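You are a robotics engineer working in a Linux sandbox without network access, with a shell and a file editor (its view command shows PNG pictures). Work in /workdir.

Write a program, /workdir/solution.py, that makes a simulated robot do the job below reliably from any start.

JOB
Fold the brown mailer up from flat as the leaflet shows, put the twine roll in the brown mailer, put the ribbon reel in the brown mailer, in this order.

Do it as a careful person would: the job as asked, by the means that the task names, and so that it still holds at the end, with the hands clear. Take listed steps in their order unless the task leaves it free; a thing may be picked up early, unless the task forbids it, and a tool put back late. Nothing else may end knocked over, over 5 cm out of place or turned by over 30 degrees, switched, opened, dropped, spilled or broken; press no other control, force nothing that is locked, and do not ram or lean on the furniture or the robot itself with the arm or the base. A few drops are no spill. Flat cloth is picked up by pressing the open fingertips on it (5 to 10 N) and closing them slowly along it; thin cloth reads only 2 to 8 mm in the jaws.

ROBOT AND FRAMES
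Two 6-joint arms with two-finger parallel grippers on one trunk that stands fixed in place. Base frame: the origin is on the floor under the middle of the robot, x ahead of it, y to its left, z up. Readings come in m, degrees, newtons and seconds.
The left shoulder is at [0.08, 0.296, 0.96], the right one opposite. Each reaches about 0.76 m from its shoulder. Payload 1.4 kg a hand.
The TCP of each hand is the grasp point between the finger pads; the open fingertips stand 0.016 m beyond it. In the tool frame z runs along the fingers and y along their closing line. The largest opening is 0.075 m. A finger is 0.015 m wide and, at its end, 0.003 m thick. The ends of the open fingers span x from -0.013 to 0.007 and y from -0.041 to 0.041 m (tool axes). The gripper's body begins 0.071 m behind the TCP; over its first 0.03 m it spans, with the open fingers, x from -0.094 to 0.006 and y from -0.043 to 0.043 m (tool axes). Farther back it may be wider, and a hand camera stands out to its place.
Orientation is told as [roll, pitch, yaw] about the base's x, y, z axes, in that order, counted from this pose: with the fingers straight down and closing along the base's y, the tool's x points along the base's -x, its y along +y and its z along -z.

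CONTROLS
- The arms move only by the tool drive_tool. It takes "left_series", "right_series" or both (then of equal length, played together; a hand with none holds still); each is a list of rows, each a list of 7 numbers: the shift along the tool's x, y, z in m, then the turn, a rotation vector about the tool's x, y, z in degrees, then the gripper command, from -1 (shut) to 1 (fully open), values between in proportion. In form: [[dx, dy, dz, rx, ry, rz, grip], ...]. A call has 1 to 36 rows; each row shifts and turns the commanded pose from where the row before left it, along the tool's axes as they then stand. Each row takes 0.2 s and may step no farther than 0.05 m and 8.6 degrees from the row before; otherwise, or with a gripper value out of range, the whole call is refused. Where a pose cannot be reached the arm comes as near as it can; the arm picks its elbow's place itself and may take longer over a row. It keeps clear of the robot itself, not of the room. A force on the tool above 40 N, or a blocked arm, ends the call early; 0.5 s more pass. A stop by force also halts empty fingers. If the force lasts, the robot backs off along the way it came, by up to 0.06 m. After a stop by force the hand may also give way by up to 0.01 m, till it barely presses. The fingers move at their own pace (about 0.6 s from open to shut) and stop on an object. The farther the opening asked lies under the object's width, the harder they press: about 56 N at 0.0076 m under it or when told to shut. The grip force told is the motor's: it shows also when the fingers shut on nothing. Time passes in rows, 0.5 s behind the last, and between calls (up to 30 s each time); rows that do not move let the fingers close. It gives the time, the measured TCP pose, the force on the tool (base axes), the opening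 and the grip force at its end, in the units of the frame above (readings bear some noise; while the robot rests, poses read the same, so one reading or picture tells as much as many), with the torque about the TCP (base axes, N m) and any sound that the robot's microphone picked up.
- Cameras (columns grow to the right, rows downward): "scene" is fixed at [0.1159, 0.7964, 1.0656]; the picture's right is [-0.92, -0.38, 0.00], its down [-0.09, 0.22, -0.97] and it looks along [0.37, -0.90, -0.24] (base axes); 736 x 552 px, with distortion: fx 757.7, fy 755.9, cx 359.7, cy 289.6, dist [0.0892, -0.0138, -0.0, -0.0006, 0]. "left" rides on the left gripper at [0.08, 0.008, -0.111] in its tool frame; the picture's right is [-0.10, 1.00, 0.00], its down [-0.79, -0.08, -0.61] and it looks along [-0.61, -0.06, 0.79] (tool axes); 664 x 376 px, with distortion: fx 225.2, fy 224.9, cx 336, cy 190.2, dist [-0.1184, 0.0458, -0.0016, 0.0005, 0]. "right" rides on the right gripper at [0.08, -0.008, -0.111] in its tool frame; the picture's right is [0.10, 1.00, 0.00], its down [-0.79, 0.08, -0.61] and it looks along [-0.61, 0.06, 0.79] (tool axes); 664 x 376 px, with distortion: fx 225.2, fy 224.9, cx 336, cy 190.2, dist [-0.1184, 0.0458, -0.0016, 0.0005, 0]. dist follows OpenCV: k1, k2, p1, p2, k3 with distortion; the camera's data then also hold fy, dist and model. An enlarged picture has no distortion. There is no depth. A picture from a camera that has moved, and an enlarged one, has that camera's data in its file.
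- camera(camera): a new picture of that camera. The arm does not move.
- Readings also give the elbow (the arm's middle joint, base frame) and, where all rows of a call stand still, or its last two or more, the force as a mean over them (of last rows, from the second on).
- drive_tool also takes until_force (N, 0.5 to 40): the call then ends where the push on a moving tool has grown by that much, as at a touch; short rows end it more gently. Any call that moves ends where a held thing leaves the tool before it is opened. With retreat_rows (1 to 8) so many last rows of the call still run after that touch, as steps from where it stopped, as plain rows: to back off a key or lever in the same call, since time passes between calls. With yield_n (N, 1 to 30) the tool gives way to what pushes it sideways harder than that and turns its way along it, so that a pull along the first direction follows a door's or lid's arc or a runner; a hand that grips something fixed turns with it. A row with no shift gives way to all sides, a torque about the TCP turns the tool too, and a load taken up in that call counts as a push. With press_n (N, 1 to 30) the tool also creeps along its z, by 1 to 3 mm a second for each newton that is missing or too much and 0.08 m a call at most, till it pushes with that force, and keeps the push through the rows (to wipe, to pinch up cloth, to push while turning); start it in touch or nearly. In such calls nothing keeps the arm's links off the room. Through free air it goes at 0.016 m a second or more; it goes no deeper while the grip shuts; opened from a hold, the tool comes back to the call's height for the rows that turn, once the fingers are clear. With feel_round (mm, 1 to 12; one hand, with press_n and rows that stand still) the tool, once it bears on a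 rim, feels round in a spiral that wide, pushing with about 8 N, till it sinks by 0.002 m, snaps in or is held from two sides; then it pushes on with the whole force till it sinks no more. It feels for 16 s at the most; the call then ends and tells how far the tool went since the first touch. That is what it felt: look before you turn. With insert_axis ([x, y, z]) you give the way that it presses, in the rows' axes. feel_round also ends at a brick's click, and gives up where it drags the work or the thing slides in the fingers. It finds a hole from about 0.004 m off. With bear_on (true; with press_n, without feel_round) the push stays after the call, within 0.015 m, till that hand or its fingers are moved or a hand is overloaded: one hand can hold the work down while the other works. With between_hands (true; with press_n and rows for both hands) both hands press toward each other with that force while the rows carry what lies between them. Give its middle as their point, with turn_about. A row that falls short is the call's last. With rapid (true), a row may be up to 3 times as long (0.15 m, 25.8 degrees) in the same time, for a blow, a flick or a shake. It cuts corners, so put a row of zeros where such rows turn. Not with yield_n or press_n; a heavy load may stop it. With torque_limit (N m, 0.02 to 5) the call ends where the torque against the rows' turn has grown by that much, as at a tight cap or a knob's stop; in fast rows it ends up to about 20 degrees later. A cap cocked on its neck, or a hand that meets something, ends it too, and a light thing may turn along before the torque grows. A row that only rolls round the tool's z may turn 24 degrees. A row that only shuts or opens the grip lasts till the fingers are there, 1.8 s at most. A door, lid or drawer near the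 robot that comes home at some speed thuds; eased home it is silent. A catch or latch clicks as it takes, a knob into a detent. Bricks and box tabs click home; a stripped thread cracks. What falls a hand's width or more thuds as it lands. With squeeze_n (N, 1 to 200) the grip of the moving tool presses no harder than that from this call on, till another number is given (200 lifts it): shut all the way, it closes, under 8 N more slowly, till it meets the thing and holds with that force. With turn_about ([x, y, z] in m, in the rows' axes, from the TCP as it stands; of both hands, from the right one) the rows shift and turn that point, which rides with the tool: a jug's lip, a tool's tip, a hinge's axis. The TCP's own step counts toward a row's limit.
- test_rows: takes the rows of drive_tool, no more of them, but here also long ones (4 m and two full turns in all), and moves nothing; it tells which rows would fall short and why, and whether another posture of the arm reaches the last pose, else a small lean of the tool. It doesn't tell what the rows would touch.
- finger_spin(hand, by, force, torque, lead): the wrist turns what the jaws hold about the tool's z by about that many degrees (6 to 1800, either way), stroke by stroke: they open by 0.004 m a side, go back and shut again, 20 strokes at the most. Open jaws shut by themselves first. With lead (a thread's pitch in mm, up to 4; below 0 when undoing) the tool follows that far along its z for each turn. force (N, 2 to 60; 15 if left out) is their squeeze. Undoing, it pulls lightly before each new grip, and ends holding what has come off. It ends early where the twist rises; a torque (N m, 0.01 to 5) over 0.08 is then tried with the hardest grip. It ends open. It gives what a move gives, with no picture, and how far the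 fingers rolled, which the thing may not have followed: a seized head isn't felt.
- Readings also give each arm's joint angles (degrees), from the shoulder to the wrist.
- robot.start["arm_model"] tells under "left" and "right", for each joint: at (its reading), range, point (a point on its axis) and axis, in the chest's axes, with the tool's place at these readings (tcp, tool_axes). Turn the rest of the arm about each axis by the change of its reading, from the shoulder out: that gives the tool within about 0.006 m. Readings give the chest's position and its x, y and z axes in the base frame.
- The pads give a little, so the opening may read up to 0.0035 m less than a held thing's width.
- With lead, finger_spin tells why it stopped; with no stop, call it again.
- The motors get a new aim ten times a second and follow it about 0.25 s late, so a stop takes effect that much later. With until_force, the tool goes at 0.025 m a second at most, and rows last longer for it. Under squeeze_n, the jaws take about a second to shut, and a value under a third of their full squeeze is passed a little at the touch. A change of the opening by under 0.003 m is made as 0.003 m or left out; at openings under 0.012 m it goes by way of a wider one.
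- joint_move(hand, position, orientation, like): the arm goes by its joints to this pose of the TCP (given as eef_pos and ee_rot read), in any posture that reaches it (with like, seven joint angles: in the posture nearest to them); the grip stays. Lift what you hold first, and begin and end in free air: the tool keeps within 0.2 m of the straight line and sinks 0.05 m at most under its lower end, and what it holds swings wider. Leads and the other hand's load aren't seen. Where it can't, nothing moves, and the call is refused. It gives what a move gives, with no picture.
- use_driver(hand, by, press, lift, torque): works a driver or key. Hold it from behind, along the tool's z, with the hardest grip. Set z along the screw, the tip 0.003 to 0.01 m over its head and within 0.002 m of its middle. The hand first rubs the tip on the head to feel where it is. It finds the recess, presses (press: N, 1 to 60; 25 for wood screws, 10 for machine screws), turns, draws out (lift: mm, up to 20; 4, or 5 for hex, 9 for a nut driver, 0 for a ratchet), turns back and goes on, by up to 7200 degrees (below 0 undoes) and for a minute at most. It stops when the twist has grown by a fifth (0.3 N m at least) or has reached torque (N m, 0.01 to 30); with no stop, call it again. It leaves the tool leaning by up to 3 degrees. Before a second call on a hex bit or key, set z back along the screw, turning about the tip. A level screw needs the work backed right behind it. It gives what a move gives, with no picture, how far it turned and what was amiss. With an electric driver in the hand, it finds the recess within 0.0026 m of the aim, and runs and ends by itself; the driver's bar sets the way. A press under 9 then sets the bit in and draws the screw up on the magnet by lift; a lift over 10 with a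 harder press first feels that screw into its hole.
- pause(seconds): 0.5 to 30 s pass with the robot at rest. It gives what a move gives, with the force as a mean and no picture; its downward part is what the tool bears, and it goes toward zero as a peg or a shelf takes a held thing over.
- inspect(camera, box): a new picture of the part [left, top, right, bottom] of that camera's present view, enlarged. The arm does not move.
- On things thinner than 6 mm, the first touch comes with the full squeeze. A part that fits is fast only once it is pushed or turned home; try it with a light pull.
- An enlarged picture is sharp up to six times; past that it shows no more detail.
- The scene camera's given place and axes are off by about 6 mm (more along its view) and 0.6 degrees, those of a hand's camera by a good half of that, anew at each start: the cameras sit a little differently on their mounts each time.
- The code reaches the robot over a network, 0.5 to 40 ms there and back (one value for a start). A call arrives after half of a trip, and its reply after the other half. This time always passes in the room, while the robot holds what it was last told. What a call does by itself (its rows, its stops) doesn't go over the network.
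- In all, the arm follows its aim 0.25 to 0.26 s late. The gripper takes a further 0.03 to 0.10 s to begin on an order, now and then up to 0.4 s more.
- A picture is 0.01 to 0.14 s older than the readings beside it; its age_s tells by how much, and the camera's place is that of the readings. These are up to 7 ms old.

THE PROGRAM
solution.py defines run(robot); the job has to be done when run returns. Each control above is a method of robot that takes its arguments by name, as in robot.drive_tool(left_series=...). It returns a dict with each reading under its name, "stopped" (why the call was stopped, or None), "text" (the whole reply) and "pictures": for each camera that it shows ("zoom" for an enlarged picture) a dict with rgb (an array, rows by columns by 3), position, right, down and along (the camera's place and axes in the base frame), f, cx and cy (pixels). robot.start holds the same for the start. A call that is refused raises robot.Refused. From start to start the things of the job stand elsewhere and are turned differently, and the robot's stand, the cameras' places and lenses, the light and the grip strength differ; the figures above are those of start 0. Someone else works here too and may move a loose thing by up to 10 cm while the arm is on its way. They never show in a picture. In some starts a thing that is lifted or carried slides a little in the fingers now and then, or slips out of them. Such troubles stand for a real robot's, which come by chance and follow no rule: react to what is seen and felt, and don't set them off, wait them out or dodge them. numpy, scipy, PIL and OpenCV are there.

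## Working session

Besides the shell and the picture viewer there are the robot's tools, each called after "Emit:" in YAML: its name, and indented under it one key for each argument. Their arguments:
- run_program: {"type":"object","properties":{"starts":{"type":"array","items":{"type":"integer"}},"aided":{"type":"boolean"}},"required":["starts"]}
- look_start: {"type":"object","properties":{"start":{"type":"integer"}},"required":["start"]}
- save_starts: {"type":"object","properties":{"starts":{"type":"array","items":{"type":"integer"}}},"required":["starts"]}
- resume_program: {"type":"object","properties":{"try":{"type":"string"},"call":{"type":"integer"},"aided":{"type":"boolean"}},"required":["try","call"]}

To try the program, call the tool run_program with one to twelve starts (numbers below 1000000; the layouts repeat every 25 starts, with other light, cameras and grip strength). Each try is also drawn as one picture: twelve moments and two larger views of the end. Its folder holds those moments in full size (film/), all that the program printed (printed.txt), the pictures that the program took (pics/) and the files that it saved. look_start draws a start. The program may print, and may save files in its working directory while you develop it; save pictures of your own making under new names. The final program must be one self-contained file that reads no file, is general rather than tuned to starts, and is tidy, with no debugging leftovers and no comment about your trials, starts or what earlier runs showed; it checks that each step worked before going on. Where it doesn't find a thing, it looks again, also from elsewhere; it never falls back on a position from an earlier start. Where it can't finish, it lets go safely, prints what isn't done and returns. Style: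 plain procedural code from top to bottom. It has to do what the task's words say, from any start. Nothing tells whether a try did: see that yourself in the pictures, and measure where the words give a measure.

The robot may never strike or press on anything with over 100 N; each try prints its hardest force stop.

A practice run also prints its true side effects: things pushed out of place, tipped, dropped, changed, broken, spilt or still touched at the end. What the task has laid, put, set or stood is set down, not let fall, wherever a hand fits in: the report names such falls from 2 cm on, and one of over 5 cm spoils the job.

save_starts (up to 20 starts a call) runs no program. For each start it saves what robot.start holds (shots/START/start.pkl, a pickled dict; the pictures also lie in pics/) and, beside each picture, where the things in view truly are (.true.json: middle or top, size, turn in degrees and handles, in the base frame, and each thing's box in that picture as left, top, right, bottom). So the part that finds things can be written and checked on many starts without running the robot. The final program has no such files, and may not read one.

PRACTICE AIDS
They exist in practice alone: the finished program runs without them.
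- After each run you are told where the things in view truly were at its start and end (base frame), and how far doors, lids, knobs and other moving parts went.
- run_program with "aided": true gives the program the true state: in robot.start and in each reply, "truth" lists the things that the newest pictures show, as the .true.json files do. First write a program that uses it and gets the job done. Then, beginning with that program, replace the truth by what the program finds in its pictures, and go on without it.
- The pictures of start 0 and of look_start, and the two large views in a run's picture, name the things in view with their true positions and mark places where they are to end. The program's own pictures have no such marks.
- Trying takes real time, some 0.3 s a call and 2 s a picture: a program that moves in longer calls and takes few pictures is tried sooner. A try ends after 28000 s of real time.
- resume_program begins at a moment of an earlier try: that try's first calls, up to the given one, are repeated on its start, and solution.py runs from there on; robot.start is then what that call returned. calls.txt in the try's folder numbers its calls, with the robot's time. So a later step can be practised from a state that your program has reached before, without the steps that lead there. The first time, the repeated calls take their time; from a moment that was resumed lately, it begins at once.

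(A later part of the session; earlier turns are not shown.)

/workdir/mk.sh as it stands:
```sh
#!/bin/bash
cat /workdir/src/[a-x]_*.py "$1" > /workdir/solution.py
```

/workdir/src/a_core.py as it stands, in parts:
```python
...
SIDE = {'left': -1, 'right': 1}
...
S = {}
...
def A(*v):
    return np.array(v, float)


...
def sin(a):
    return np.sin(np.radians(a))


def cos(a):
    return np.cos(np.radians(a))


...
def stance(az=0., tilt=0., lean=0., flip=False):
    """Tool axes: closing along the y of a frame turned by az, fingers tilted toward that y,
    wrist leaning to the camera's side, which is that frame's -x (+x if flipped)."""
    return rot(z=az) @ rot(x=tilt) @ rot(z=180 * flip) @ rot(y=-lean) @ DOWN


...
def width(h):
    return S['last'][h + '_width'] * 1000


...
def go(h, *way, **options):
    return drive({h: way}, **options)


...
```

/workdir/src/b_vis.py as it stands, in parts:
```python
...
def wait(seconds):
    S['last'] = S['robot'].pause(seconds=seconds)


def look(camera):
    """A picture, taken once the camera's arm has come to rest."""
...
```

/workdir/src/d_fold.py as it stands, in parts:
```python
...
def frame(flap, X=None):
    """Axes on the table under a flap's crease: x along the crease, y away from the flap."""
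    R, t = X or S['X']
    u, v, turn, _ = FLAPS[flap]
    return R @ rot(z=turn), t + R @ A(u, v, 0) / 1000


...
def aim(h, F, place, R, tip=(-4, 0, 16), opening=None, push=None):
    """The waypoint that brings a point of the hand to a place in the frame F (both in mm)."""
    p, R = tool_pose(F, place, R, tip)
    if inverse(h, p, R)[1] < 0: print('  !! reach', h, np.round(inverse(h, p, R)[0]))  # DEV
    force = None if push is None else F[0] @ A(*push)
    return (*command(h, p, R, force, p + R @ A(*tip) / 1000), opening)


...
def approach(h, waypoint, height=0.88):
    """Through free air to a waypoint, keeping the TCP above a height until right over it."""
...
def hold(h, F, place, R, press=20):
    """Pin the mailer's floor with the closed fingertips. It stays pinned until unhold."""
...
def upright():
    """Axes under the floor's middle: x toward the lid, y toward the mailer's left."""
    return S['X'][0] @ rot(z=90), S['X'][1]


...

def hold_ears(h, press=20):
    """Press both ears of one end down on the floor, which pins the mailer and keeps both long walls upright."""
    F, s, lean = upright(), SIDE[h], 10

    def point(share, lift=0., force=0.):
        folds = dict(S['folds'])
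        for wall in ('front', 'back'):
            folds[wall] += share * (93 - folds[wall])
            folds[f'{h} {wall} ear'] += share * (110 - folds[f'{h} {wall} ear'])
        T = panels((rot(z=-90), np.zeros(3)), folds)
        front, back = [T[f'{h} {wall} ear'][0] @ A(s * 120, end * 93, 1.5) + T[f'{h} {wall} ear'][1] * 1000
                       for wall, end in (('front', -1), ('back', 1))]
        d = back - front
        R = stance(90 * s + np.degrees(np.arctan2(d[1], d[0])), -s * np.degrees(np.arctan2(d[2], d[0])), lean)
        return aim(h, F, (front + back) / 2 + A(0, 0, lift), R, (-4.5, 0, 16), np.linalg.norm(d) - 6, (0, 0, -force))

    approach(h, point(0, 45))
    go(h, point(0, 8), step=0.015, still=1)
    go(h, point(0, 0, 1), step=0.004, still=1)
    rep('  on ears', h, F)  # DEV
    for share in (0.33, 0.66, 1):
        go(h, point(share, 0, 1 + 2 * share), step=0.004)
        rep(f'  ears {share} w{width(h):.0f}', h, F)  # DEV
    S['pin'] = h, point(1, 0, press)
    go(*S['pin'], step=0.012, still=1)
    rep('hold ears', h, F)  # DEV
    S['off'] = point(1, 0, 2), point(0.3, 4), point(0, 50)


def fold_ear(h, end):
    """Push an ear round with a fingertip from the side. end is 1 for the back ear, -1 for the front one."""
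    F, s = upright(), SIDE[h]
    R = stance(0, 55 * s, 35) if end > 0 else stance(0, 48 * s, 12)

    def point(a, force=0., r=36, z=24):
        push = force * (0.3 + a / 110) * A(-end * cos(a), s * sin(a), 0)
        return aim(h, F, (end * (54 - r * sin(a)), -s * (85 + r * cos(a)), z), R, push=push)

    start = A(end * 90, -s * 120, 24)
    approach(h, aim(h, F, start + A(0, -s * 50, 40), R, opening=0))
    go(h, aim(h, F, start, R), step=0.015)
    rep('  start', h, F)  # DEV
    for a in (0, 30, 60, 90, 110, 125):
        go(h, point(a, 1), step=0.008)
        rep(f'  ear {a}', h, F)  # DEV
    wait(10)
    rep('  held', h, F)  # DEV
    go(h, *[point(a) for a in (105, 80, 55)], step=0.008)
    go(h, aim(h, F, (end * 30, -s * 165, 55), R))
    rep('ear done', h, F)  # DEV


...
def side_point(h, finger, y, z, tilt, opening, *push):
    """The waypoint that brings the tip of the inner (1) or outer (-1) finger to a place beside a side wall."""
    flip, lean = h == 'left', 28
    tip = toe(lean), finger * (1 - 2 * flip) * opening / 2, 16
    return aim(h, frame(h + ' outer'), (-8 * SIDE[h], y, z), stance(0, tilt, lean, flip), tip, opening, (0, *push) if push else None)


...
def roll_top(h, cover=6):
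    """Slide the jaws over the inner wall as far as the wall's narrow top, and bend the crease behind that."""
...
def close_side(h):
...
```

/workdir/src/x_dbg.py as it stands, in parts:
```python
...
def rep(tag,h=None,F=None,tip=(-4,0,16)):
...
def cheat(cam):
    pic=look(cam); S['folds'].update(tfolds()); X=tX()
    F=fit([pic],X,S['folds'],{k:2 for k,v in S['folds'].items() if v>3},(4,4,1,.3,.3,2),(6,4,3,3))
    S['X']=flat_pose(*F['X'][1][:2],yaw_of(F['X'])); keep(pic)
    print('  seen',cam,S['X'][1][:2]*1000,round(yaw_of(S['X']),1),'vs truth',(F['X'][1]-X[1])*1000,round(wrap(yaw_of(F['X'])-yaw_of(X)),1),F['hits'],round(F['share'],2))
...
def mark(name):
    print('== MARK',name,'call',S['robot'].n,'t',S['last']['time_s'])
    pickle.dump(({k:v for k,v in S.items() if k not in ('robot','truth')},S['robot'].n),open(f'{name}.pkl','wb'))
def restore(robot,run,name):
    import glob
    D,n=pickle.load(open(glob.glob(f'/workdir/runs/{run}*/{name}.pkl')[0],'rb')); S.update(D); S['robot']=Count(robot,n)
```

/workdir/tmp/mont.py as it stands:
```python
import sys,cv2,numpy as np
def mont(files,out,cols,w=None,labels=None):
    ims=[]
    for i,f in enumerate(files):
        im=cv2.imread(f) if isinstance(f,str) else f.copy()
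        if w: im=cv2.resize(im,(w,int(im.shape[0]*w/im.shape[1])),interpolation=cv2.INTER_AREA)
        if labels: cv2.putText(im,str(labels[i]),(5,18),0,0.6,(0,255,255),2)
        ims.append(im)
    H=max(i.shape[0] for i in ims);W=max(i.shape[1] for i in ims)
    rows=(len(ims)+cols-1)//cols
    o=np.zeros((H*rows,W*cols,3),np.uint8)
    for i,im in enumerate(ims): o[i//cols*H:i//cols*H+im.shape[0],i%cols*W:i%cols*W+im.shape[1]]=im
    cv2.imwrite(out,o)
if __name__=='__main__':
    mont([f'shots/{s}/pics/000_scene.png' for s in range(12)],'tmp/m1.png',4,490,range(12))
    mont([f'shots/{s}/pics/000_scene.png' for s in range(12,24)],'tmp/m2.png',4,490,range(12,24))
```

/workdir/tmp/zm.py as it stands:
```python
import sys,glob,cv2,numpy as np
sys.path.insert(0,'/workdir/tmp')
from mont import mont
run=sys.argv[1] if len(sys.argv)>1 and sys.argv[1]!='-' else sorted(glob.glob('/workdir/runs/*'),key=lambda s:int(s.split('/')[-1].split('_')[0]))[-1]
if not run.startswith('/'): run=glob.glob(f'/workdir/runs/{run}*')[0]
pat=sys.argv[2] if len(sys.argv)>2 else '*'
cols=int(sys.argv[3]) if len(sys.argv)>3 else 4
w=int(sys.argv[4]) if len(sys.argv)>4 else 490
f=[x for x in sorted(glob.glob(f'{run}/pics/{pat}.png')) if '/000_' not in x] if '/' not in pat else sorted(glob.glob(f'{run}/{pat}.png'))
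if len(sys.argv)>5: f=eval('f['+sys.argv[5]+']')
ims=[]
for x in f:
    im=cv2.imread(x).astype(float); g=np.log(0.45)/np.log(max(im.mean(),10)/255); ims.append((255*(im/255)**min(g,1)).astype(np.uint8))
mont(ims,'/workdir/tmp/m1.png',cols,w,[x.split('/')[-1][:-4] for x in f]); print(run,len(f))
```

Emit:
resume_program:
  try: "044_start9"
  call: 314
  aided: true

```text
start 9: the program ran to its end; ended at 729 s after 121 calls; force stops 0; side effects: box right front ear is still touched; box left front ear is still touched; box right inner is still touched; picture: runs/050_start9/film.png
truly, at the start (base frame, m): brown mailer middle [0.409, 0.026, 0.741], turned -8.0 degrees; twine roll middle [0.496, 0.342, 0.759], turned -33.0 degrees; brown mailer inside top [0.409, 0.03, 0.743], turned -8.0 degrees; ribbon reel middle [0.649, -0.199, 0.75], turned -120.0 degrees; brown mailer left back ear middle [0.313, 0.117, 0.741], turned to 0.0 degrees (shut 90.0, open 0.0); brown mailer left lid wing middle [0.335, 0.193, 0.741], turned to 0.0 degrees (shut 90.0, open 0.0); brown mailer left outer wall middle [0.295, 0.042, 0.741], turned to -0.0 degrees (shut 90.0, open 0.0); brown mailer left wall top middle [0.265, 0.047, 0.741], turned to -0.0 degrees (shut 90.0, open 0.0); brown mailer left inner wall middle [0.237, 0.051, 0.741], turned to -0.0 degrees (shut 90.0, open 0.0); brown mailer back wall middle [0.42, 0.104, 0.741], turned to -0.0 degrees (shut 90.0, open 0.0); brown mailer lid middle [0.43, 0.179, 0.741], turned to -0.0 degrees (shut 90.0, open 0.0); brown mailer left front ear middle [0.292, -0.034, 0.741], turned to -0.0 degrees (shut 90.0, open 0.0); brown mailer tuck flap middle [0.441, 0.251, 0.741], turned to -0.0 degrees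 (shut 90.0, open 0.0); brown mailer front wall middle [0.398, -0.051, 0.741], turned to 0.0 degrees (shut 90.0, open 0.0); brown mailer right lid wing middle [0.526, 0.167, 0.741], turned to 0.0 degrees (shut 90.0, open 0.0); brown mailer right back ear middle [0.526, 0.087, 0.741], turned to 0.0 degrees (shut 90.0, open 0.0)
truly, at the end (base frame, m): brown mailer middle [0.424, 0.002, 0.768], turned -91.0 degrees; twine roll middle [0.345, 0.403, 0.759], turned -33.0 degrees; brown mailer inside top [0.428, 0.002, 0.769], turned -91.0 degrees; ribbon reel middle [0.649, -0.199, 0.75], turned -120.0 degrees; brown mailer right front ear middle [0.391, -0.073, 0.819], turned to 84.5 degrees (shut 90.0, open 0.0); brown mailer right outer wall middle [0.423, -0.088, 0.82], turned to 60.8 degrees (shut 90.0, open 0.0); brown mailer right wall top middle [0.423, -0.092, 0.849], turned to 36.6 degrees (shut 90.0, open 0.0); brown mailer right inner wall middle [0.423, -0.077, 0.873], turned to 9.4 degrees (shut 90.0, open 0.0); brown mailer left front ear middle [0.391, 0.1, 0.765], turned to 64.3 degrees (shut 90.0, open 0.0); brown mailer left back ear middle [0.466, 0.102, 0.768], turned to 60.5 degrees (shut 90.0, open 0.0); brown mailer left outer wall middle [0.425, 0.113, 0.741], turned to 17.3 degrees (shut 90.0, open 0.0); brown mailer left wall top middle [0.425, 0.142, 0.741], turned to 0.5 degrees (shut 90.0, open 0.0); brown mailer right back ear middle [0.462, -0.076, 0.824], turned to 77.4 degrees (shut 90.0, open 0.0); brown mailer left inner wall middle [0.426, 0.171, 0.742], turned to -0.0 degrees (shut 90.0, open 0.0); brown mailer left lid wing middle [0.514, 0.121, 0.831], turned to 0.4 degrees (shut 90.0, open 0.0); brown mailer front wall middle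 [0.37, 0.01, 0.792], turned to 85.2 degrees (shut 90.0, open 0.0)
truly, parts that move: brown mailer left back ear turns from 90 (shut) to 0 (open) degrees: 0 at the start, -0.5 to 127.7 on the way, 60.5 at the end; brown mailer left lid wing turns from 90 (shut) to 0 (open) degrees: 0 at the start, 0 to 0.5 on the way, 0.4 at the end; brown mailer left outer wall turns from 90 (shut) to 0 (open) degrees: -0 at the start, -0 to 17.3 on the way, 17.3 at the end; brown mailer left wall top turns from 90 (shut) to 0 (open) degrees: -0 at the start, -0.1 to 0.5 on the way, 0.5 at the end; brown mailer left inner wall turns from 90 (shut) to 0 (open) degrees: -0 at the start, -0.1 to -0 on the way, -0 at the end; brown mailer back wall turns from 90 (shut) to 0 (open) degrees: -0 at the start, -0 to 92.8 on the way, 71 at the end; brown mailer lid turns from 90 (shut) to 0 (open) degrees: -0 at the start, -3.4 to -0 on the way, -2.7 at the end; brown mailer left front ear turns from 90 (shut) to 0 (open) degrees: -0 at the start, -1.1 to 144.5 on the way, 64.3 at the end
 M[-3,5,6] y0 t4  r:[0,-54,28] f[-1,-2,0]
radial 54.5 -4.0
  deep w14.1 | ro10 | M[-3,5,8] y0 t5  r:[0,-49,26] f[-1,-3,1]
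radial 54.4 -4.4
  deep w14.1 |  | M[-3,5,8] y0 t6  r:[0,-49,26] f[-2,-1,1]
  clamped w2.7 r51.0 | lfe93 lbe87 lo3 ro33 ri0 | M[-2,5,2] y0 t2  r:[1,-42,31] f[-5,-1,5]
  roll (27, 35) w2.8 | lfe91 lbe85 lo1 rfe74 ro43 rt9 | M[-2,5,-1] y0 t0  r:[1,-38,31] f[-2,0,2]
  roll (22, 20) w3.4 | rfe77 ro49 rt17 |   r:[1,-33,35] f[2,-2,7]
  roll (17, 5) w5.9 | F80 ro32 rt54 |   r:[0,-43,26] f[-1,-3,10]
  roll (12, -8) w2.7 | B79 ro8 rt81 ri8 |   r:[1,-53,12] f[-1,-1,3]
  roll (10, -18) w2.5 | rt90 |   r:[0,-52,13] f[-3,-4,4]
  waited |  |  
rolled | ro13 rt50 ri14 | M[-2,5,0] y0 t0  r:[2,-69,78] f[1,1,-2]
== MARK curled call 408 t 695.0
  (-52, 3) w75 |  |   r:[-11,-49,5] f[-1,-2,4]
  (-46, 15) w75 | lfe90 lbe84 ro24 | M[-2,5,0] y0 t1  r:[-8,-43,19] f[5,0,-6]
  (-36, 28) w75 | lo3 ro34 | M[-2,5,3] y0 t3  r:[-7,-33,32] f[3,-2,-4]
  (-22, 37) w75 | lfe84 lbe78 lo8 ro28 | M[-3,5,12] y0 t8  r:[-8,-21,41] f[0,-3,0]
  (39, 58) w75 x[0.6 0.6] | F82 lfe80 lbe73 |   r:[-10,-9,33] f[-1,-4,1]
  (38, 56) w52 x[0.86 0.82] | F86 lfe68 lbe61 lo10 ro23 | M[-3,5,15] y0 t10  r:[-10,-4,36] f[0,-2,-6]
  (37, 38) w49 x[1.24 0.96] | B77 lfe63 lo13 ro29 rt48 ri24 | M[-1,4,18] y0 t12  r:[-12,-5,36] f[0,-5,0]
  (36, 19) w48 x[1.82 1.14] | F88 lo11 rfe84 ro50 rt40 ri30 | M[-1,4,16] y0 t11  r:[-14,-7,34] f[-3,-4,1]
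  (34, 0) w48 x[2.42 1.26] | B74 lo10 rfe87 rbe82 ro69 ri33 | M[0,3,14] y-1 t10  r:[-14,-9,33] f[-6,-8,2]
  (24, 0) w48 x[3.02 1.57] | F90 lfe61 lbe58 lo6 rbe84 ro75 rt36 | M[1,3,8] y-1 t6  r:[-15,-7,21] f[1,-1,2]
  (14, 0) w48 x[3.34 1.93] | F92 B73 lbe55 lo2 rfe89 rbe86 ro82 rt29 ri37 | M[1,3,2] y-1 t2  r:[-15,-5,11] f[1,-1,2]
  (14, 0) w47 x[3.78 2.53] |  | M[1,3,1] y-1 t1  r:[-16,-6,9] f[-5,-5,0]
  down 4 {'squeeze_n': 12} 47.0 g10.5 | rbe83 ro73 rt46 ri30 | M[2,2,1] y-1 t1  r:[-12,4,9] f[2,2,1]
== MARK squeezed call 423 t 716.6
  down 10 {'squeeze_n': 20} 46.3 g17.0 | rt44 ri33 | M[2,2,-1] y-1 t0  r:[-15,3,5] f[0,1,4]
  down 18 {} 46.2 g16.7 |  |   r:[-18,3,3] f[1,3,12]
  down 0 {} 43.5 g18.6 |  |   r:[-12,-1,11] f[-3,-2,0]
  open | lo0 ro70 rt50 ri18 |   r:[-12,-3,15] f[-2,-4,1]
  up | F85 B71 lfe64 lbe60 lo17 rfe85 rbe77 ro61 rt37 ri9 | M[2,-1,25] y-3 t17  r:[-16,1,81] f[0,-1,-3]
  seen right [415.96  -4.34] -92.3 vs truth [0.4  0.34 0.04] 0.5 13 0.07
  seen scene [417.66  -3.43] -92.6 vs truth [ 2.1   1.25 -0.02] 0.2 35 0.15
== MARK side call 435 t 728.5
```

```bash
cd /workdir && grep -v '^ *$' runs/050_start9/printed.txt | cut -c1-170 | sed -n 5,46p; ls runs/050_start9/pics; python3 tmp/zm.py 050 '*.png' 3 560
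```

```text
hold | F86 rfe69 |   r:[-10,-54,1] f[1,0,18]
  seen left [419.33  -2.19] -90.3 vs truth [-1.32 -0.35 -1.39] -0.5 151 0.76
  start |  |   l:[90,120,25] f[-2,2,3]
  ear 0 | B84 lbe21 |   l:[59,123,25] f[3,0,-2]
  ear 30 | B86 lbe44 |   l:[40,116,24] f[3,1,-2]
  ear 60 | lbe72 |   l:[25,103,22] f[-1,1,-1]
  ear 90 | B78 lbe100 |   l:[17,83,23] f[1,0,0]
  ear 110 | B75 lbe116 |   l:[20,70,28] f[0,1,1]
  ear 125 | B72 lbe127 |   l:[28,62,29] f[-4,2,1]
  held |  |   l:[28,62,29] f[0,2,1]
ear done | lbe76 |   l:[30,164,51] f[2,-1,-5]
  start |  |   l:[-88,119,25] f[1,3,4]
  ear 0 | lfe13 |   l:[-54,119,25] f[-3,0,0]
  ear 30 | lfe35 |   l:[-37,114,26] f[-3,0,1]
  ear 60 | lfe61 |   l:[-23,104,24] f[-3,2,1]
  ear 90 | lfe93 |   l:[-20,86,24] f[1,2,-2]
  ear 110 | lfe123 |   l:[-19,72,25] f[5,2,0]
  ear 125 | lfe144 |   l:[-23,62,26] f[5,0,-3]
  held |  |   l:[-24,62,25] f[2,1,1]
ear done | lfe86 |   l:[-32,164,51] f[0,-2,-5]
  seen left [420.24  -1.03] -90.2 vs truth [-0.41  0.82 -0.68] 0.6 262 1.02
== MARK ears4 call 373 t 645.8
  on ears | F82 tuck23 |   l:[6,90,49] f[-1,1,1]
  ears 0.33 w38 |  |   l:[5,88,47] f[-1,2,2]
  ears 0.66 w32 | F81 B74 lfe88 lbe80 |   l:[3,85,46] f[-4,3,2]
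  ears 1 w28 | F78 B77 lfe96 lbe90 |   l:[1,78,46] f[0,0,4]
hold ears |  |   l:[-1,78,43] f[-5,3,19]
  seen right [416.89  -4.12] -90.0 vs truth [-3.76 -2.27 -1.59] 0.8 167 0.85
  (-101, 2.5) w36 |  | M[-2,4,-1] y-1 t0  r:[-9,-101,2] f[0,-2,2]
  (-96, 24) w36 | ro5 rt3 ri21 |   r:[-9,-97,23] f[2,-1,-2]
  (-76, 32) w32 | ro10 rt6 ri26 | M[-2,4,0] y0 t0  r:[-8,-79,29] f[3,-2,-3]
radial 59.4 0
  deep w23.0 | lfe98 lbe92 lo5 ro12 rt4 ri20 | M[-3,5,6] y0 t4  r:[0,-54,28] f[-1,-2,0]
radial 54.5 -4.0
  deep w14.1 | ro10 | M[-3,5,8] y0 t5  r:[0,-49,26] f[-1,-3,1]
radial 54.4 -4.4
  deep w14.1 |  | M[-3,5,8] y0 t6  r:[0,-49,26] f[-2,-1,1]
  clamped w2.7 r51.0 | lfe93 lbe87 lo3 ro33 ri0 | M[-2,5,2] y0 t2  r:[1,-42,31] f[-5,-1,5]
  roll (27, 35) w2.8 | lfe91 lbe85 lo1 rfe74 ro43 rt9 | M[-2,5,-1] y0 t0  r:[1,-38,31] f[-2,0,2]
  roll (22, 20) w3.4 | rfe77 ro49 rt17 |   r:[1,-33,35] f[2,-2,7]
  roll (17, 5) w5.9 | F80 ro32 rt54 |   r:[0,-43,26] f[-1,-3,10]
  roll (12, -8) w2.7 | B79 ro8 rt81 ri8 |   r:[1,-53,12] f[-1,-1,3]
365_right.json
365_right.png
393_left.json
393_left.png
423_left.json
423_left.png
437_scene.json
437_scene.png
440_left.json
440_left.png
444_right.json
444_right.png
481_scene.json
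481_scene.png
483_right.json
483_right.png
489_right.json
489_right.png
490_scene.json
490_scene.pngTraceback (most recent call last):
  File "/workdir/tmp/zm.py", line 14, in <module>
    mont(ims,'/workdir/tmp/m1.png',cols,w,[x.split('/')[-1][:-4] for x in f]); print(run,len(f))
    ~~~~^^^^^^^^^^^^^^^^^^^^^^^^^^^^^^^^^^^^^^^^^^^^^^^^^^^^^^^^^^^^^^^^^^^^^
  File "/workdir/tmp/mont.py", line 9, in mont
    H=max(i.shape[0] for i in ims);W=max(i.shape[1] for i in ims)
ValueError: max() iterable argument is empty
```

View /workdir/tmp/m1.png

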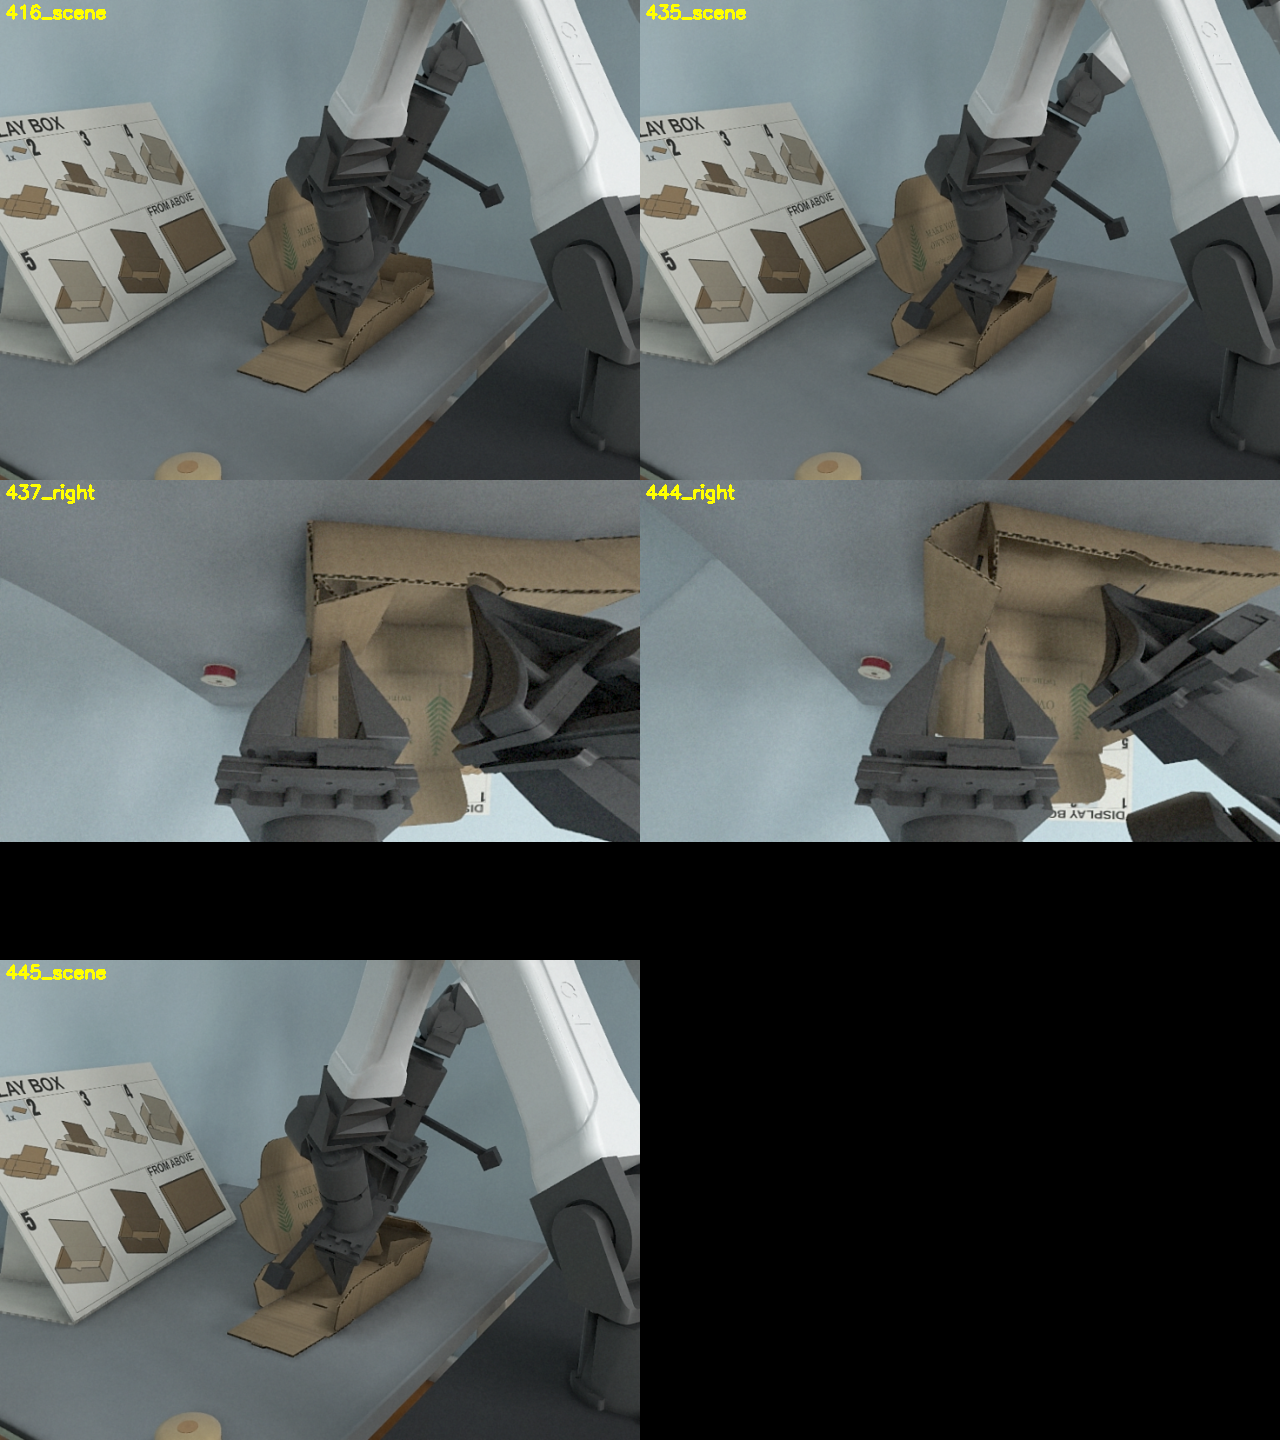

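```bash
cd /workdir && python3 tmp/zm.py 050 '4[348]*' 3 520
```

```text
/workdir/runs/050_start9 6
```

View /workdir/tmp/m1.png

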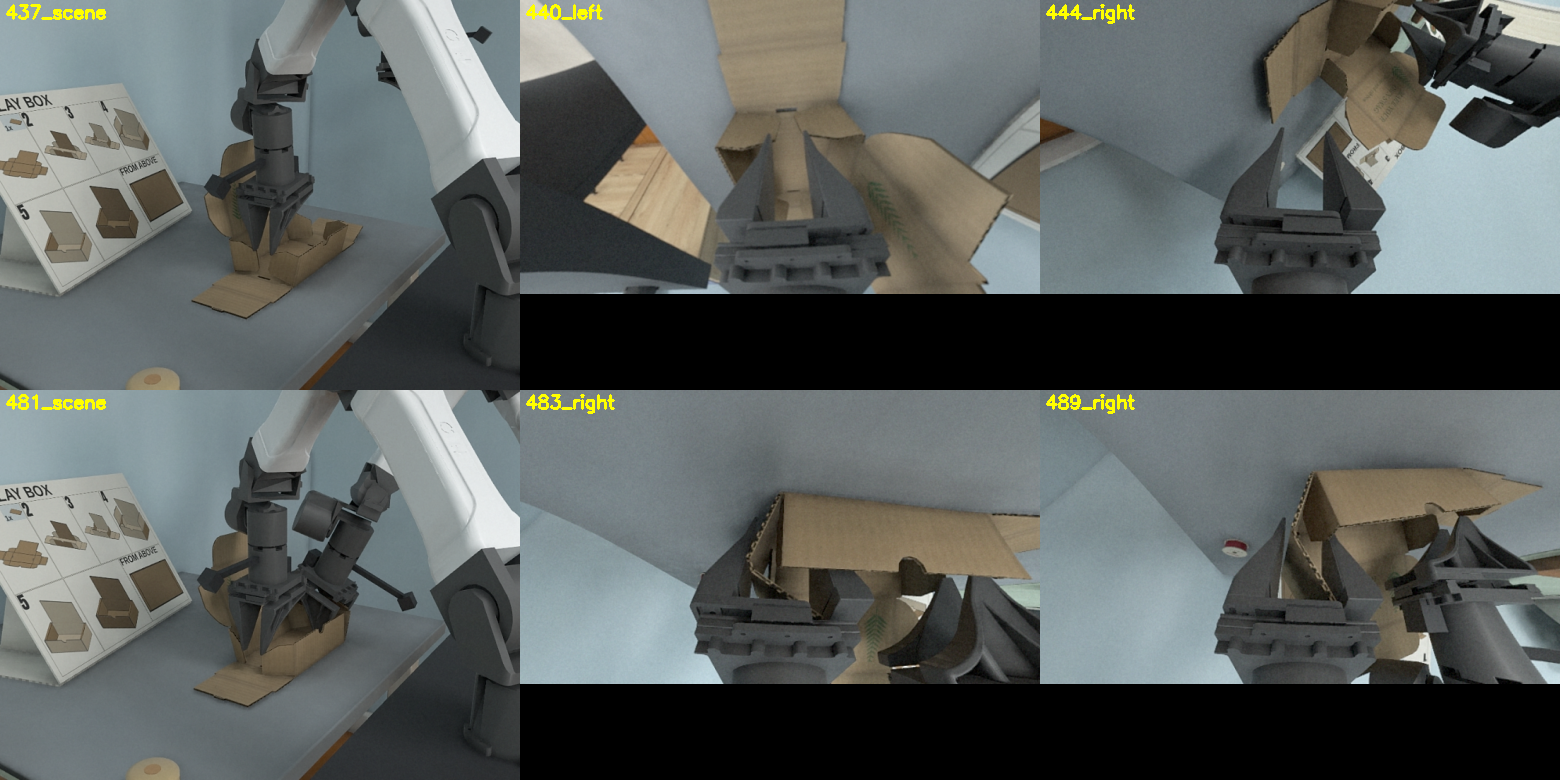

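```bash
cd /workdir
python3 - <<'E'
s=open('src/d_fold.py').read()
i=s.index('def hold_ears'); j=s.index('def fold_ear')
new='''def clamp_ears(h, press=20):
    """Pinch both ears of one end and draw them down to the floor, which keeps both long walls upright."""
    F, R, tip = frame(h + ' outer'), stance(0, 0, 36, h == 'left'), (1, 0, 16)

    def point(y, z, opening, force=0.):
        return aim(h, F, (8 * SIDE[h], y, z), R, tip, opening, (0, 0, -force))

    approach(h, point(-2, 75, 40))
    go(h, point(-2, 22, 40), step=0.015, still=1)
    go(h, point(4, 22, 10), step=0.003)
    go(h, point(4, 22, 0), squeeze_n=7, still=3)
    rep(f'  on ears w{width(h):.1f}', h, F, tip)  # DEV
    for z, force in ((14, 2), (5, 4), (3, 10)):
        go(h, point(4, z, 0, force), step=0.008)
        rep(f'  ears {z} w{width(h):.1f}', h, F, tip)  # DEV
    S['pin'] = h, point(4, 3, 0, press)
    go(*S['pin'], step=0.012, still=1)
    go(*S['pin'], squeeze_n=200, still=1)
    rep(f'clamp ears w{width(h):.1f}', h, F, tip)  # DEV
    S['off'] = point(4, 5, 0), point(2, 10, 36), point(0, 80, 36)


'''
s=s[:i]+new+s[j:]
open('src/d_fold.py','w').write(s)
E
cat > tmp/e8.py <<'E'

def run(robot):
    restore(robot,'050','ears4'); h='right'; S['loud']=0; S['shown']={}; rep('start')
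    clamp_ears('left'); look('scene'); look('left'); mark('clamped')
    approach(h, side_point(h, -1, -130, 50, 52, 36), 0.83); cheat(h)
    roll_top(h); mark('curled');
    close_side(h); cheat(h); cheat('scene'); mark('side')
E
./mk.sh tmp/e8.py
```

```text
(no output)
```

Emit:
resume_program:
  try: "050_start9"
  call: 373
  aided: true

```text
start 9: the program ran to its end; ended at 729 s after 62 calls; force stops 0; side effects: box is still touched; box left front ear is still touched; box left back ear is still touched; box right inner is still touched; box left side is still touched; picture: runs/051_start9/film.png
truly, at the start (base frame, m): brown mailer middle [0.409, 0.026, 0.741], turned -8.0 degrees; twine roll middle [0.496, 0.342, 0.759], turned -33.0 degrees; brown mailer inside top [0.409, 0.03, 0.743], turned -8.0 degrees; ribbon reel middle [0.649, -0.199, 0.75], turned -120.0 degrees; brown mailer left back ear middle [0.313, 0.117, 0.741], turned to 0.0 degrees (shut 90.0, open 0.0); brown mailer left lid wing middle [0.335, 0.193, 0.741], turned to 0.0 degrees (shut 90.0, open 0.0); brown mailer left outer wall middle [0.295, 0.042, 0.741], turned to -0.0 degrees (shut 90.0, open 0.0); brown mailer left wall top middle [0.265, 0.047, 0.741], turned to -0.0 degrees (shut 90.0, open 0.0); brown mailer left inner wall middle [0.237, 0.051, 0.741], turned to -0.0 degrees (shut 90.0, open 0.0); brown mailer back wall middle [0.42, 0.104, 0.741], turned to -0.0 degrees (shut 90.0, open 0.0); brown mailer lid middle [0.43, 0.179, 0.741], turned to -0.0 degrees (shut 90.0, open 0.0); brown mailer left front ear middle [0.292, -0.034, 0.741], turned to -0.0 degrees (shut 90.0, open 0.0); brown mailer tuck flap middle [0.441, 0.251,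 0.741], turned to -0.0 degrees (shut 90.0, open 0.0); brown mailer front wall middle [0.398, -0.051, 0.741], turned to 0.0 degrees (shut 90.0, open 0.0); brown mailer right lid wing middle [0.526, 0.167, 0.741], turned to 0.0 degrees (shut 90.0, open 0.0); brown mailer right back ear middle [0.526, 0.087, 0.741], turned to 0.0 degrees (shut 90.0, open 0.0)
truly, at the end (base frame, m): brown mailer middle [0.435, 0.004, 0.742], turned -89.0 degrees; twine roll middle [0.345, 0.403, 0.759], turned -33.0 degrees; brown mailer inside top [0.439, 0.004, 0.743], turned -89.0 degrees; ribbon reel middle [0.649, -0.199, 0.75], turned -120.0 degrees; brown mailer left front ear middle [0.402, 0.089, 0.768], turned to 89.7 degrees (shut 90.0, open 0.0); brown mailer right inner wall middle [0.437, -0.105, 0.817], turned to 17.2 degrees (shut 90.0, open 0.0); brown mailer left outer wall middle [0.433, 0.119, 0.742], turned to 1.0 degrees (shut 90.0, open 0.0); brown mailer left back ear middle [0.464, 0.09, 0.768], turned to 89.4 degrees (shut 90.0, open 0.0); brown mailer right wall top middle [0.437, -0.114, 0.79], turned to 35.6 degrees (shut 90.0, open 0.0); brown mailer left wall top middle [0.432, 0.149, 0.742], turned to -0.0 degrees (shut 90.0, open 0.0); brown mailer right front ear middle [0.405, -0.084, 0.769], turned to 83.4 degrees (shut 90.0, open 0.0); brown mailer right lid wing middle [0.496, -0.09, 0.846], turned to 0.2 degrees (shut 90.0, open 0.0); brown mailer right outer wall middle [0.437, -0.099, 0.764], turned to 55.7 degrees (shut 90.0, open 0.0); brown mailer right back ear middle [0.467, -0.082, 0.768], turned to 85.0 degrees (shut 90.0, open 0.0); brown mailer left inner wall middle [0.432, 0.178, 0.743], turned to -0.1 degrees (shut 90.0, open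 0.0); brown mailer front wall middle [0.381, 0.004, 0.768], turned to 85.1 degrees (shut 90.0, open 0.0)
truly, parts that move: brown mailer left back ear turns from 90 (shut) to 0 (open) degrees: 0 at the start, -0.5 to 127.7 on the way, 89.4 at the end; brown mailer left lid wing turns from 90 (shut) to 0 (open) degrees: 0 at the start, 0 to 0.5 on the way, 0.5 at the end; brown mailer left outer wall turns from 90 (shut) to 0 (open) degrees: -0 at the start, -0 to 4 on the way, 1 at the end; brown mailer left wall top turns from 90 (shut) to 0 (open) degrees: -0 at the start, -0.1 to -0 on the way, -0 at the end; brown mailer left inner wall turns from 90 (shut) to 0 (open) degrees: -0 at the start, -0.1 to -0 on the way, -0.1 at the end; brown mailer back wall turns from 90 (shut) to 0 (open) degrees: -0 at the start, -0 to 92.8 on the way, 87.6 at the end; brown mailer lid turns from 90 (shut) to 0 (open) degrees: -0 at the start, -3.4 to -0 on the way, -2.2 at the end; brown mailer left front ear turns from 90 (shut) to 0 (open) degrees: -0 at the start, -1.1 to 144.5 on the way, 89.7 at the end
-3.81 -1.72 -1.98] -0.1 173 0.83
  (-101, 2.5) w36 | ri16 | M[-2,4,0] y0 t0  r:[-8,-103,4] f[0,-1,2]
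  (-96, 24) w36 | ro5 rt3 ri21 |   r:[-8,-96,23] f[-2,-1,2]
  (-76, 32) w30 | rt8 ri29 |   r:[-7,-81,28] f[1,-2,-2]
radial 67.9 0
  deep w24.9 | rt13 ri37 |   r:[1,-66,21] f[-3,-7,0]
radial 63.8 -4.0
  deep w14.6 | ro7 rt10 ri28 | M[-2,4,1] y0 t1  r:[2,-63,16] f[-2,-5,0]
radial 60.8 -8.0
  deep w14.6 |  |   r:[3,-60,14] f[-3,-6,0]
  clamped w2.8 r57.5 | rt14 ri22 | M[-3,5,1] y0 t1  r:[4,-56,13] f[-3,-7,1]
  roll (27, 35) w2.7 | rfe70 rt28 ri24 | M[-3,5,-1] y0 t0  r:[4,-56,10] f[-1,-4,0]
  roll (22, 20) w2.7 | ro4 rt44 |   r:[4,-56,9] f[0,-2,0]
  roll (17, 5) w2.7 | rt58 |   r:[4,-55,9] f[-1,-2,1]
  roll (12, -8) w2.7 | ro-0 rt74 |   r:[4,-54,7] f[-5,-5,5]
  roll (10, -18) w2.7 | rt84 |   r:[4,-54,7] f[-3,-2,5]
  waited |  |  
rolled | rt46 ri18 | M[-3,5,0] y0 t0  r:[2,-69,79] f[0,1,-4]
== MARK curled call 409 t 696.7
  (-52, 3) w75 | ro2 |   r:[-11,-55,3] f[0,-1,2]
  (-46, 15) w75 | ro7 | M[-3,5,1] y0 t1  r:[-11,-51,10] f[1,-3,-3]
  (-36, 28) w75 | lo2 | M[-3,5,3] y0 t2  r:[-11,-50,15] f[2,-5,-1]
  (-22, 37) w75 |  |   r:[-10,-47,16] f[1,-7,-3]
  (39, 58) w75 x[0.6 0.6] |  | M[-4,5,3] y0 t2  r:[-9,-40,11] f[3,-13,-2]
  (38, 56) w58 x[1.2 1.2] | lfe89 lbe88 lo4 ro10 | M[-4,4,5] y0 t4  r:[-10,-33,13] f[-2,-8,-8]
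  (37, 38) w45 x[1.8 1.8] | F85 lfe91 lbe91 rfe74 ro29 | M[-5,4,4] y-1 t3  r:[-10,-29,23] f[4,-7,-7]
  (36, 19) w36 x[2.31 1.77] | lo2 rfe86 rbe87 ro70 rt28 ri11 | M[-5,4,2] y-1 t2  r:[-10,-6,36] f[-2,-6,0]
  (34, 0) w26 x[1.86 1.47] | rfe89 rbe89 ro88 rt20 ri7 | M[-5,3,0] y-1 t1  r:[-11,2,37] f[-5,-8,1]
  (24, 0) w26 x[1.37 0.87] | lfe90 lbe89 | M[-5,3,-1] y-1 t0  r:[-12,2,33] f[-3,-3,8]
  (14, 0) w26 x[0.9  0.27] |  |   r:[-12,2,32] f[-4,-2,16]
  (14, 0) w21 x[ 0.61 -0.33] | ro90 rt12 ri11 |   r:[-10,0,34] f[-1,0,16]
  down 4 {'squeeze_n': 12} 21.4 g12.9 | rfe87 ro78 rt23 ri15 |   r:[-6,0,34] f[-3,-3,14]
== MARK squeezed call 424 t 718.3
  down 10 {'squeeze_n': 20} 21.3 g21.0 | rbe87 ro72 rt28 ri17 |   r:[-8,-4,31] f[-2,-2,21]
  down 18 {} 21.3 g21.1 |  |   r:[-10,-3,28] f[-4,-2,26]
  down 0 {} 21.1 g20.9 |  |   r:[-6,-5,33] f[-5,-5,11]
  open | rfe85 ro64 rt35 | M[-5,4,-1] y-1 t0  r:[-6,-6,31] f[-4,-2,6]
  up | rfe83 rbe85 ro56 | M[-5,4,0] y-1 t0  r:[-5,-2,89] f[1,0,-2]
  seen right [426.15  -3.45] -90.7 vs truth [-0.47 -0.42 -0.45] 0.1 232 0.95
  seen scene [426.94  -2.56] -90.5 vs truth [0.32 0.47 0.08] 0.3 259 1.01
== MARK side call 435 t 729.1
```

```bash
cd /workdir && grep -v '^ *$' runs/051_start9/printed.txt | cut -c1-190 | sed -n 1,10p; python3 tmp/zm.py 051 '*' 3 520
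```

```text
start | F82 B71 lid-3 tuck23 lfe86 lbe76 rfe68 rbe77 |  
  on ears w2.2 | lbe86 | M[4,2,-1] y-1 t0  l:[-10,4,22] f[0,0,1]
  ears 14 w2.5 | lbe87 | M[5,3,-1] y-1 t0  l:[-10,6,21] f[0,0,3]
  ears 5 w2.9 | F86 B83 lfe89 lbe89 | M[5,7,-1] y-1 t0  l:[-12,7,11] f[1,0,6]
  ears 3 w3.1 | F91 B88 lfe87 lbe87 | M[5,6,0] y0 t0  l:[-8,4,4] f[5,-2,12]
clamp ears w2.2 |  |   l:[-4,3,1] f[1,0,20]
== MARK clamped call 387 t 664.0
  seen right [422.72  -7.75] -89.9 vs truth [-3.81 -1.72 -1.98] -0.1 173 0.83
  (-101, 2.5) w36 | ri16 | M[-2,4,0] y0 t0  r:[-8,-103,4] f[0,-1,2]
  (-96, 24) w36 | ro5 rt3 ri21 |   r:[-8,-96,23] f[-2,-1,2]
/workdir/runs/051_start9 7
```

View /workdir/tmp/m1.png

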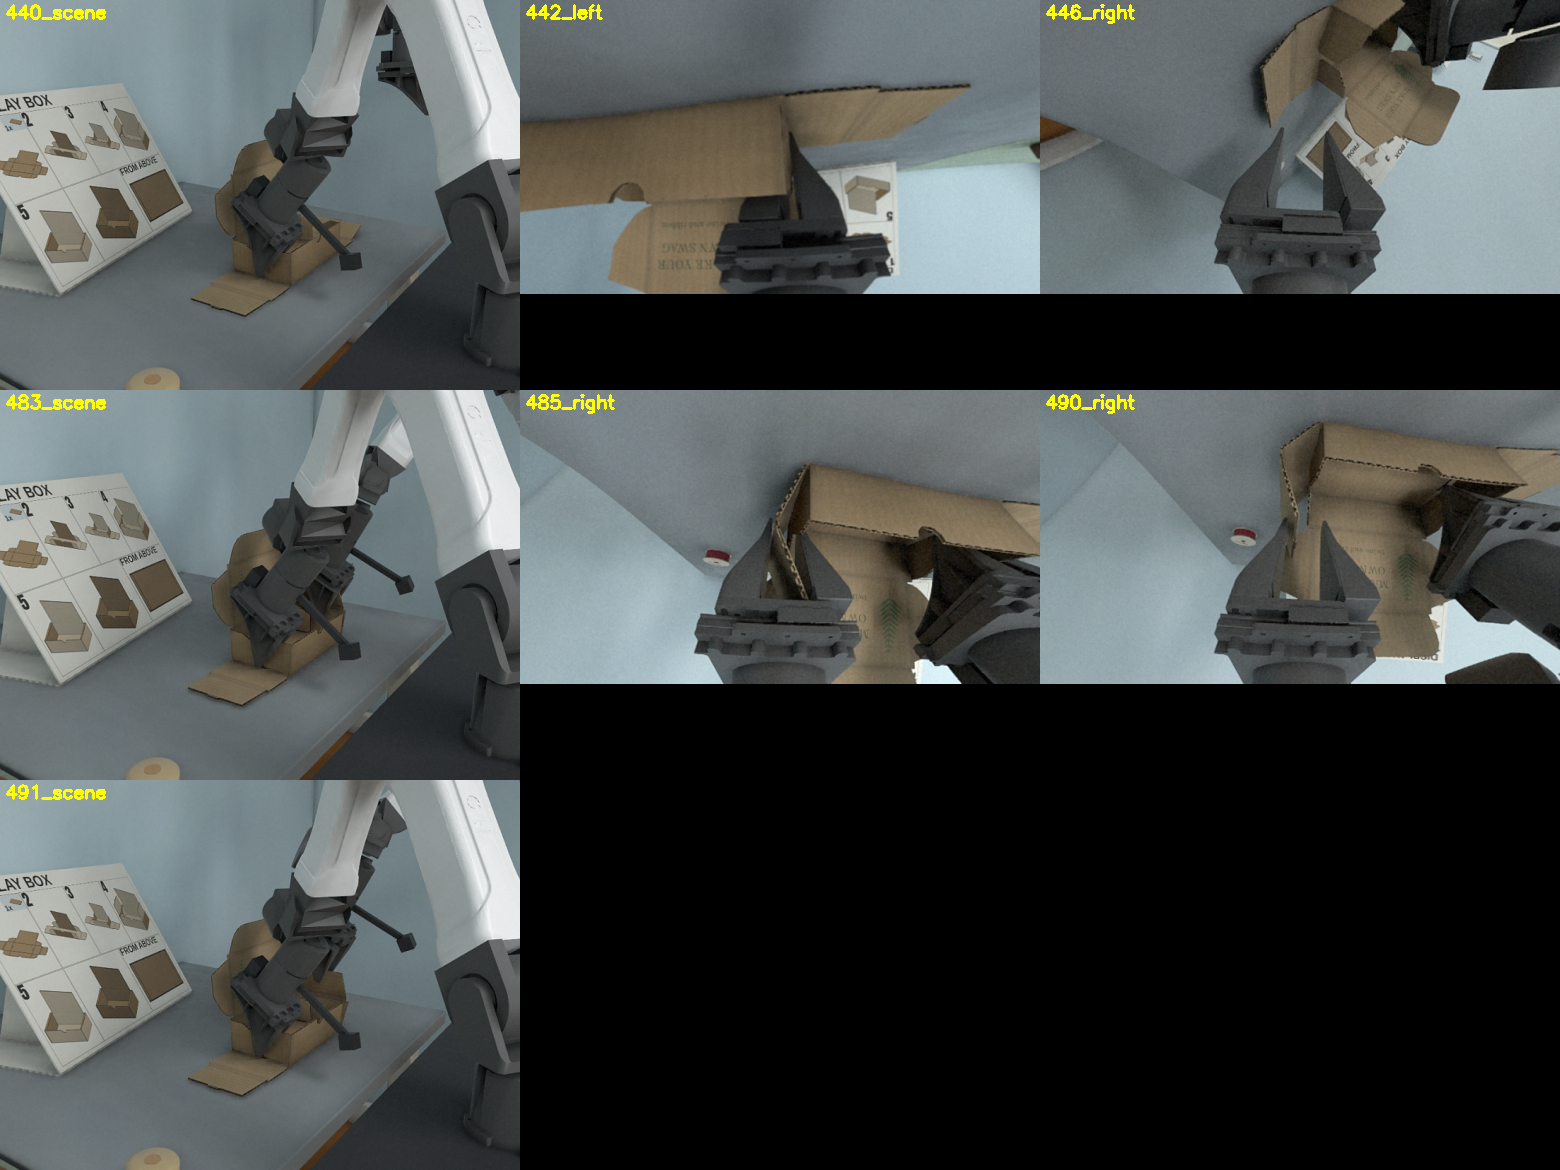

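```bash
cd /workdir
python3 - <<'E'
s=open('src/d_fold.py').read()
s=s.replace("def fold_ear(h, end):","def fold_ear(h, end, begin=0, goal=132):")
i=s.index("    start = A(end * 90, -s * 120, 24)"); j=s.index("    go(h, aim(h, F, (end * 30, -s * 165, 55), R))")
s=s[:i]+'''    start = A(end * (54 - 36 * sin(begin) + 36 * cos(begin)), -s * (85 + 36 * cos(begin) + 30 * sin(begin)), 24)
    approach(h, aim(h, F, start + A(0, -s * 50, 40), R, opening=0))
    go(h, aim(h, F, start, R), step=0.015)
    rep('  start', h, F)  # DEV
    for a in [a for a in (0, 30, 60, 90, 110) if a > begin - 20] + [goal]:
        go(h, point(a, 1), step=0.008)
        rep(f'  ear {a}', h, F)  # DEV
    wait(10)
    rep('  held', h, F)  # DEV
    go(h, *[point(a) for a in (105, 80, 55)], step=0.008)
'''+s[j:]
open('src/d_fold.py','w').write(s)
E
cat > tmp/e8.py <<'E'

def run(robot):
    restore(robot,'050','ears4'); h='right'; S['loud']=0; S['shown']={}; rep('start')
    clamp_ears('left'); mark('clamped')
    approach(h, side_point(h, -1, -130, 70, 52, 0), 0.83); cheat(h)
    fold_ear(h,1,70); fold_ear(h,-1,65)
    approach(h, side_point(h, -1, -130, 50, 52, 36), 0.83); cheat(h); mark('refolded')
    roll_top(h); mark('curled');
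    close_side(h); cheat(h); cheat('scene'); mark('side')
E
./mk.sh tmp/e8.py
```

```text
(no output)
```

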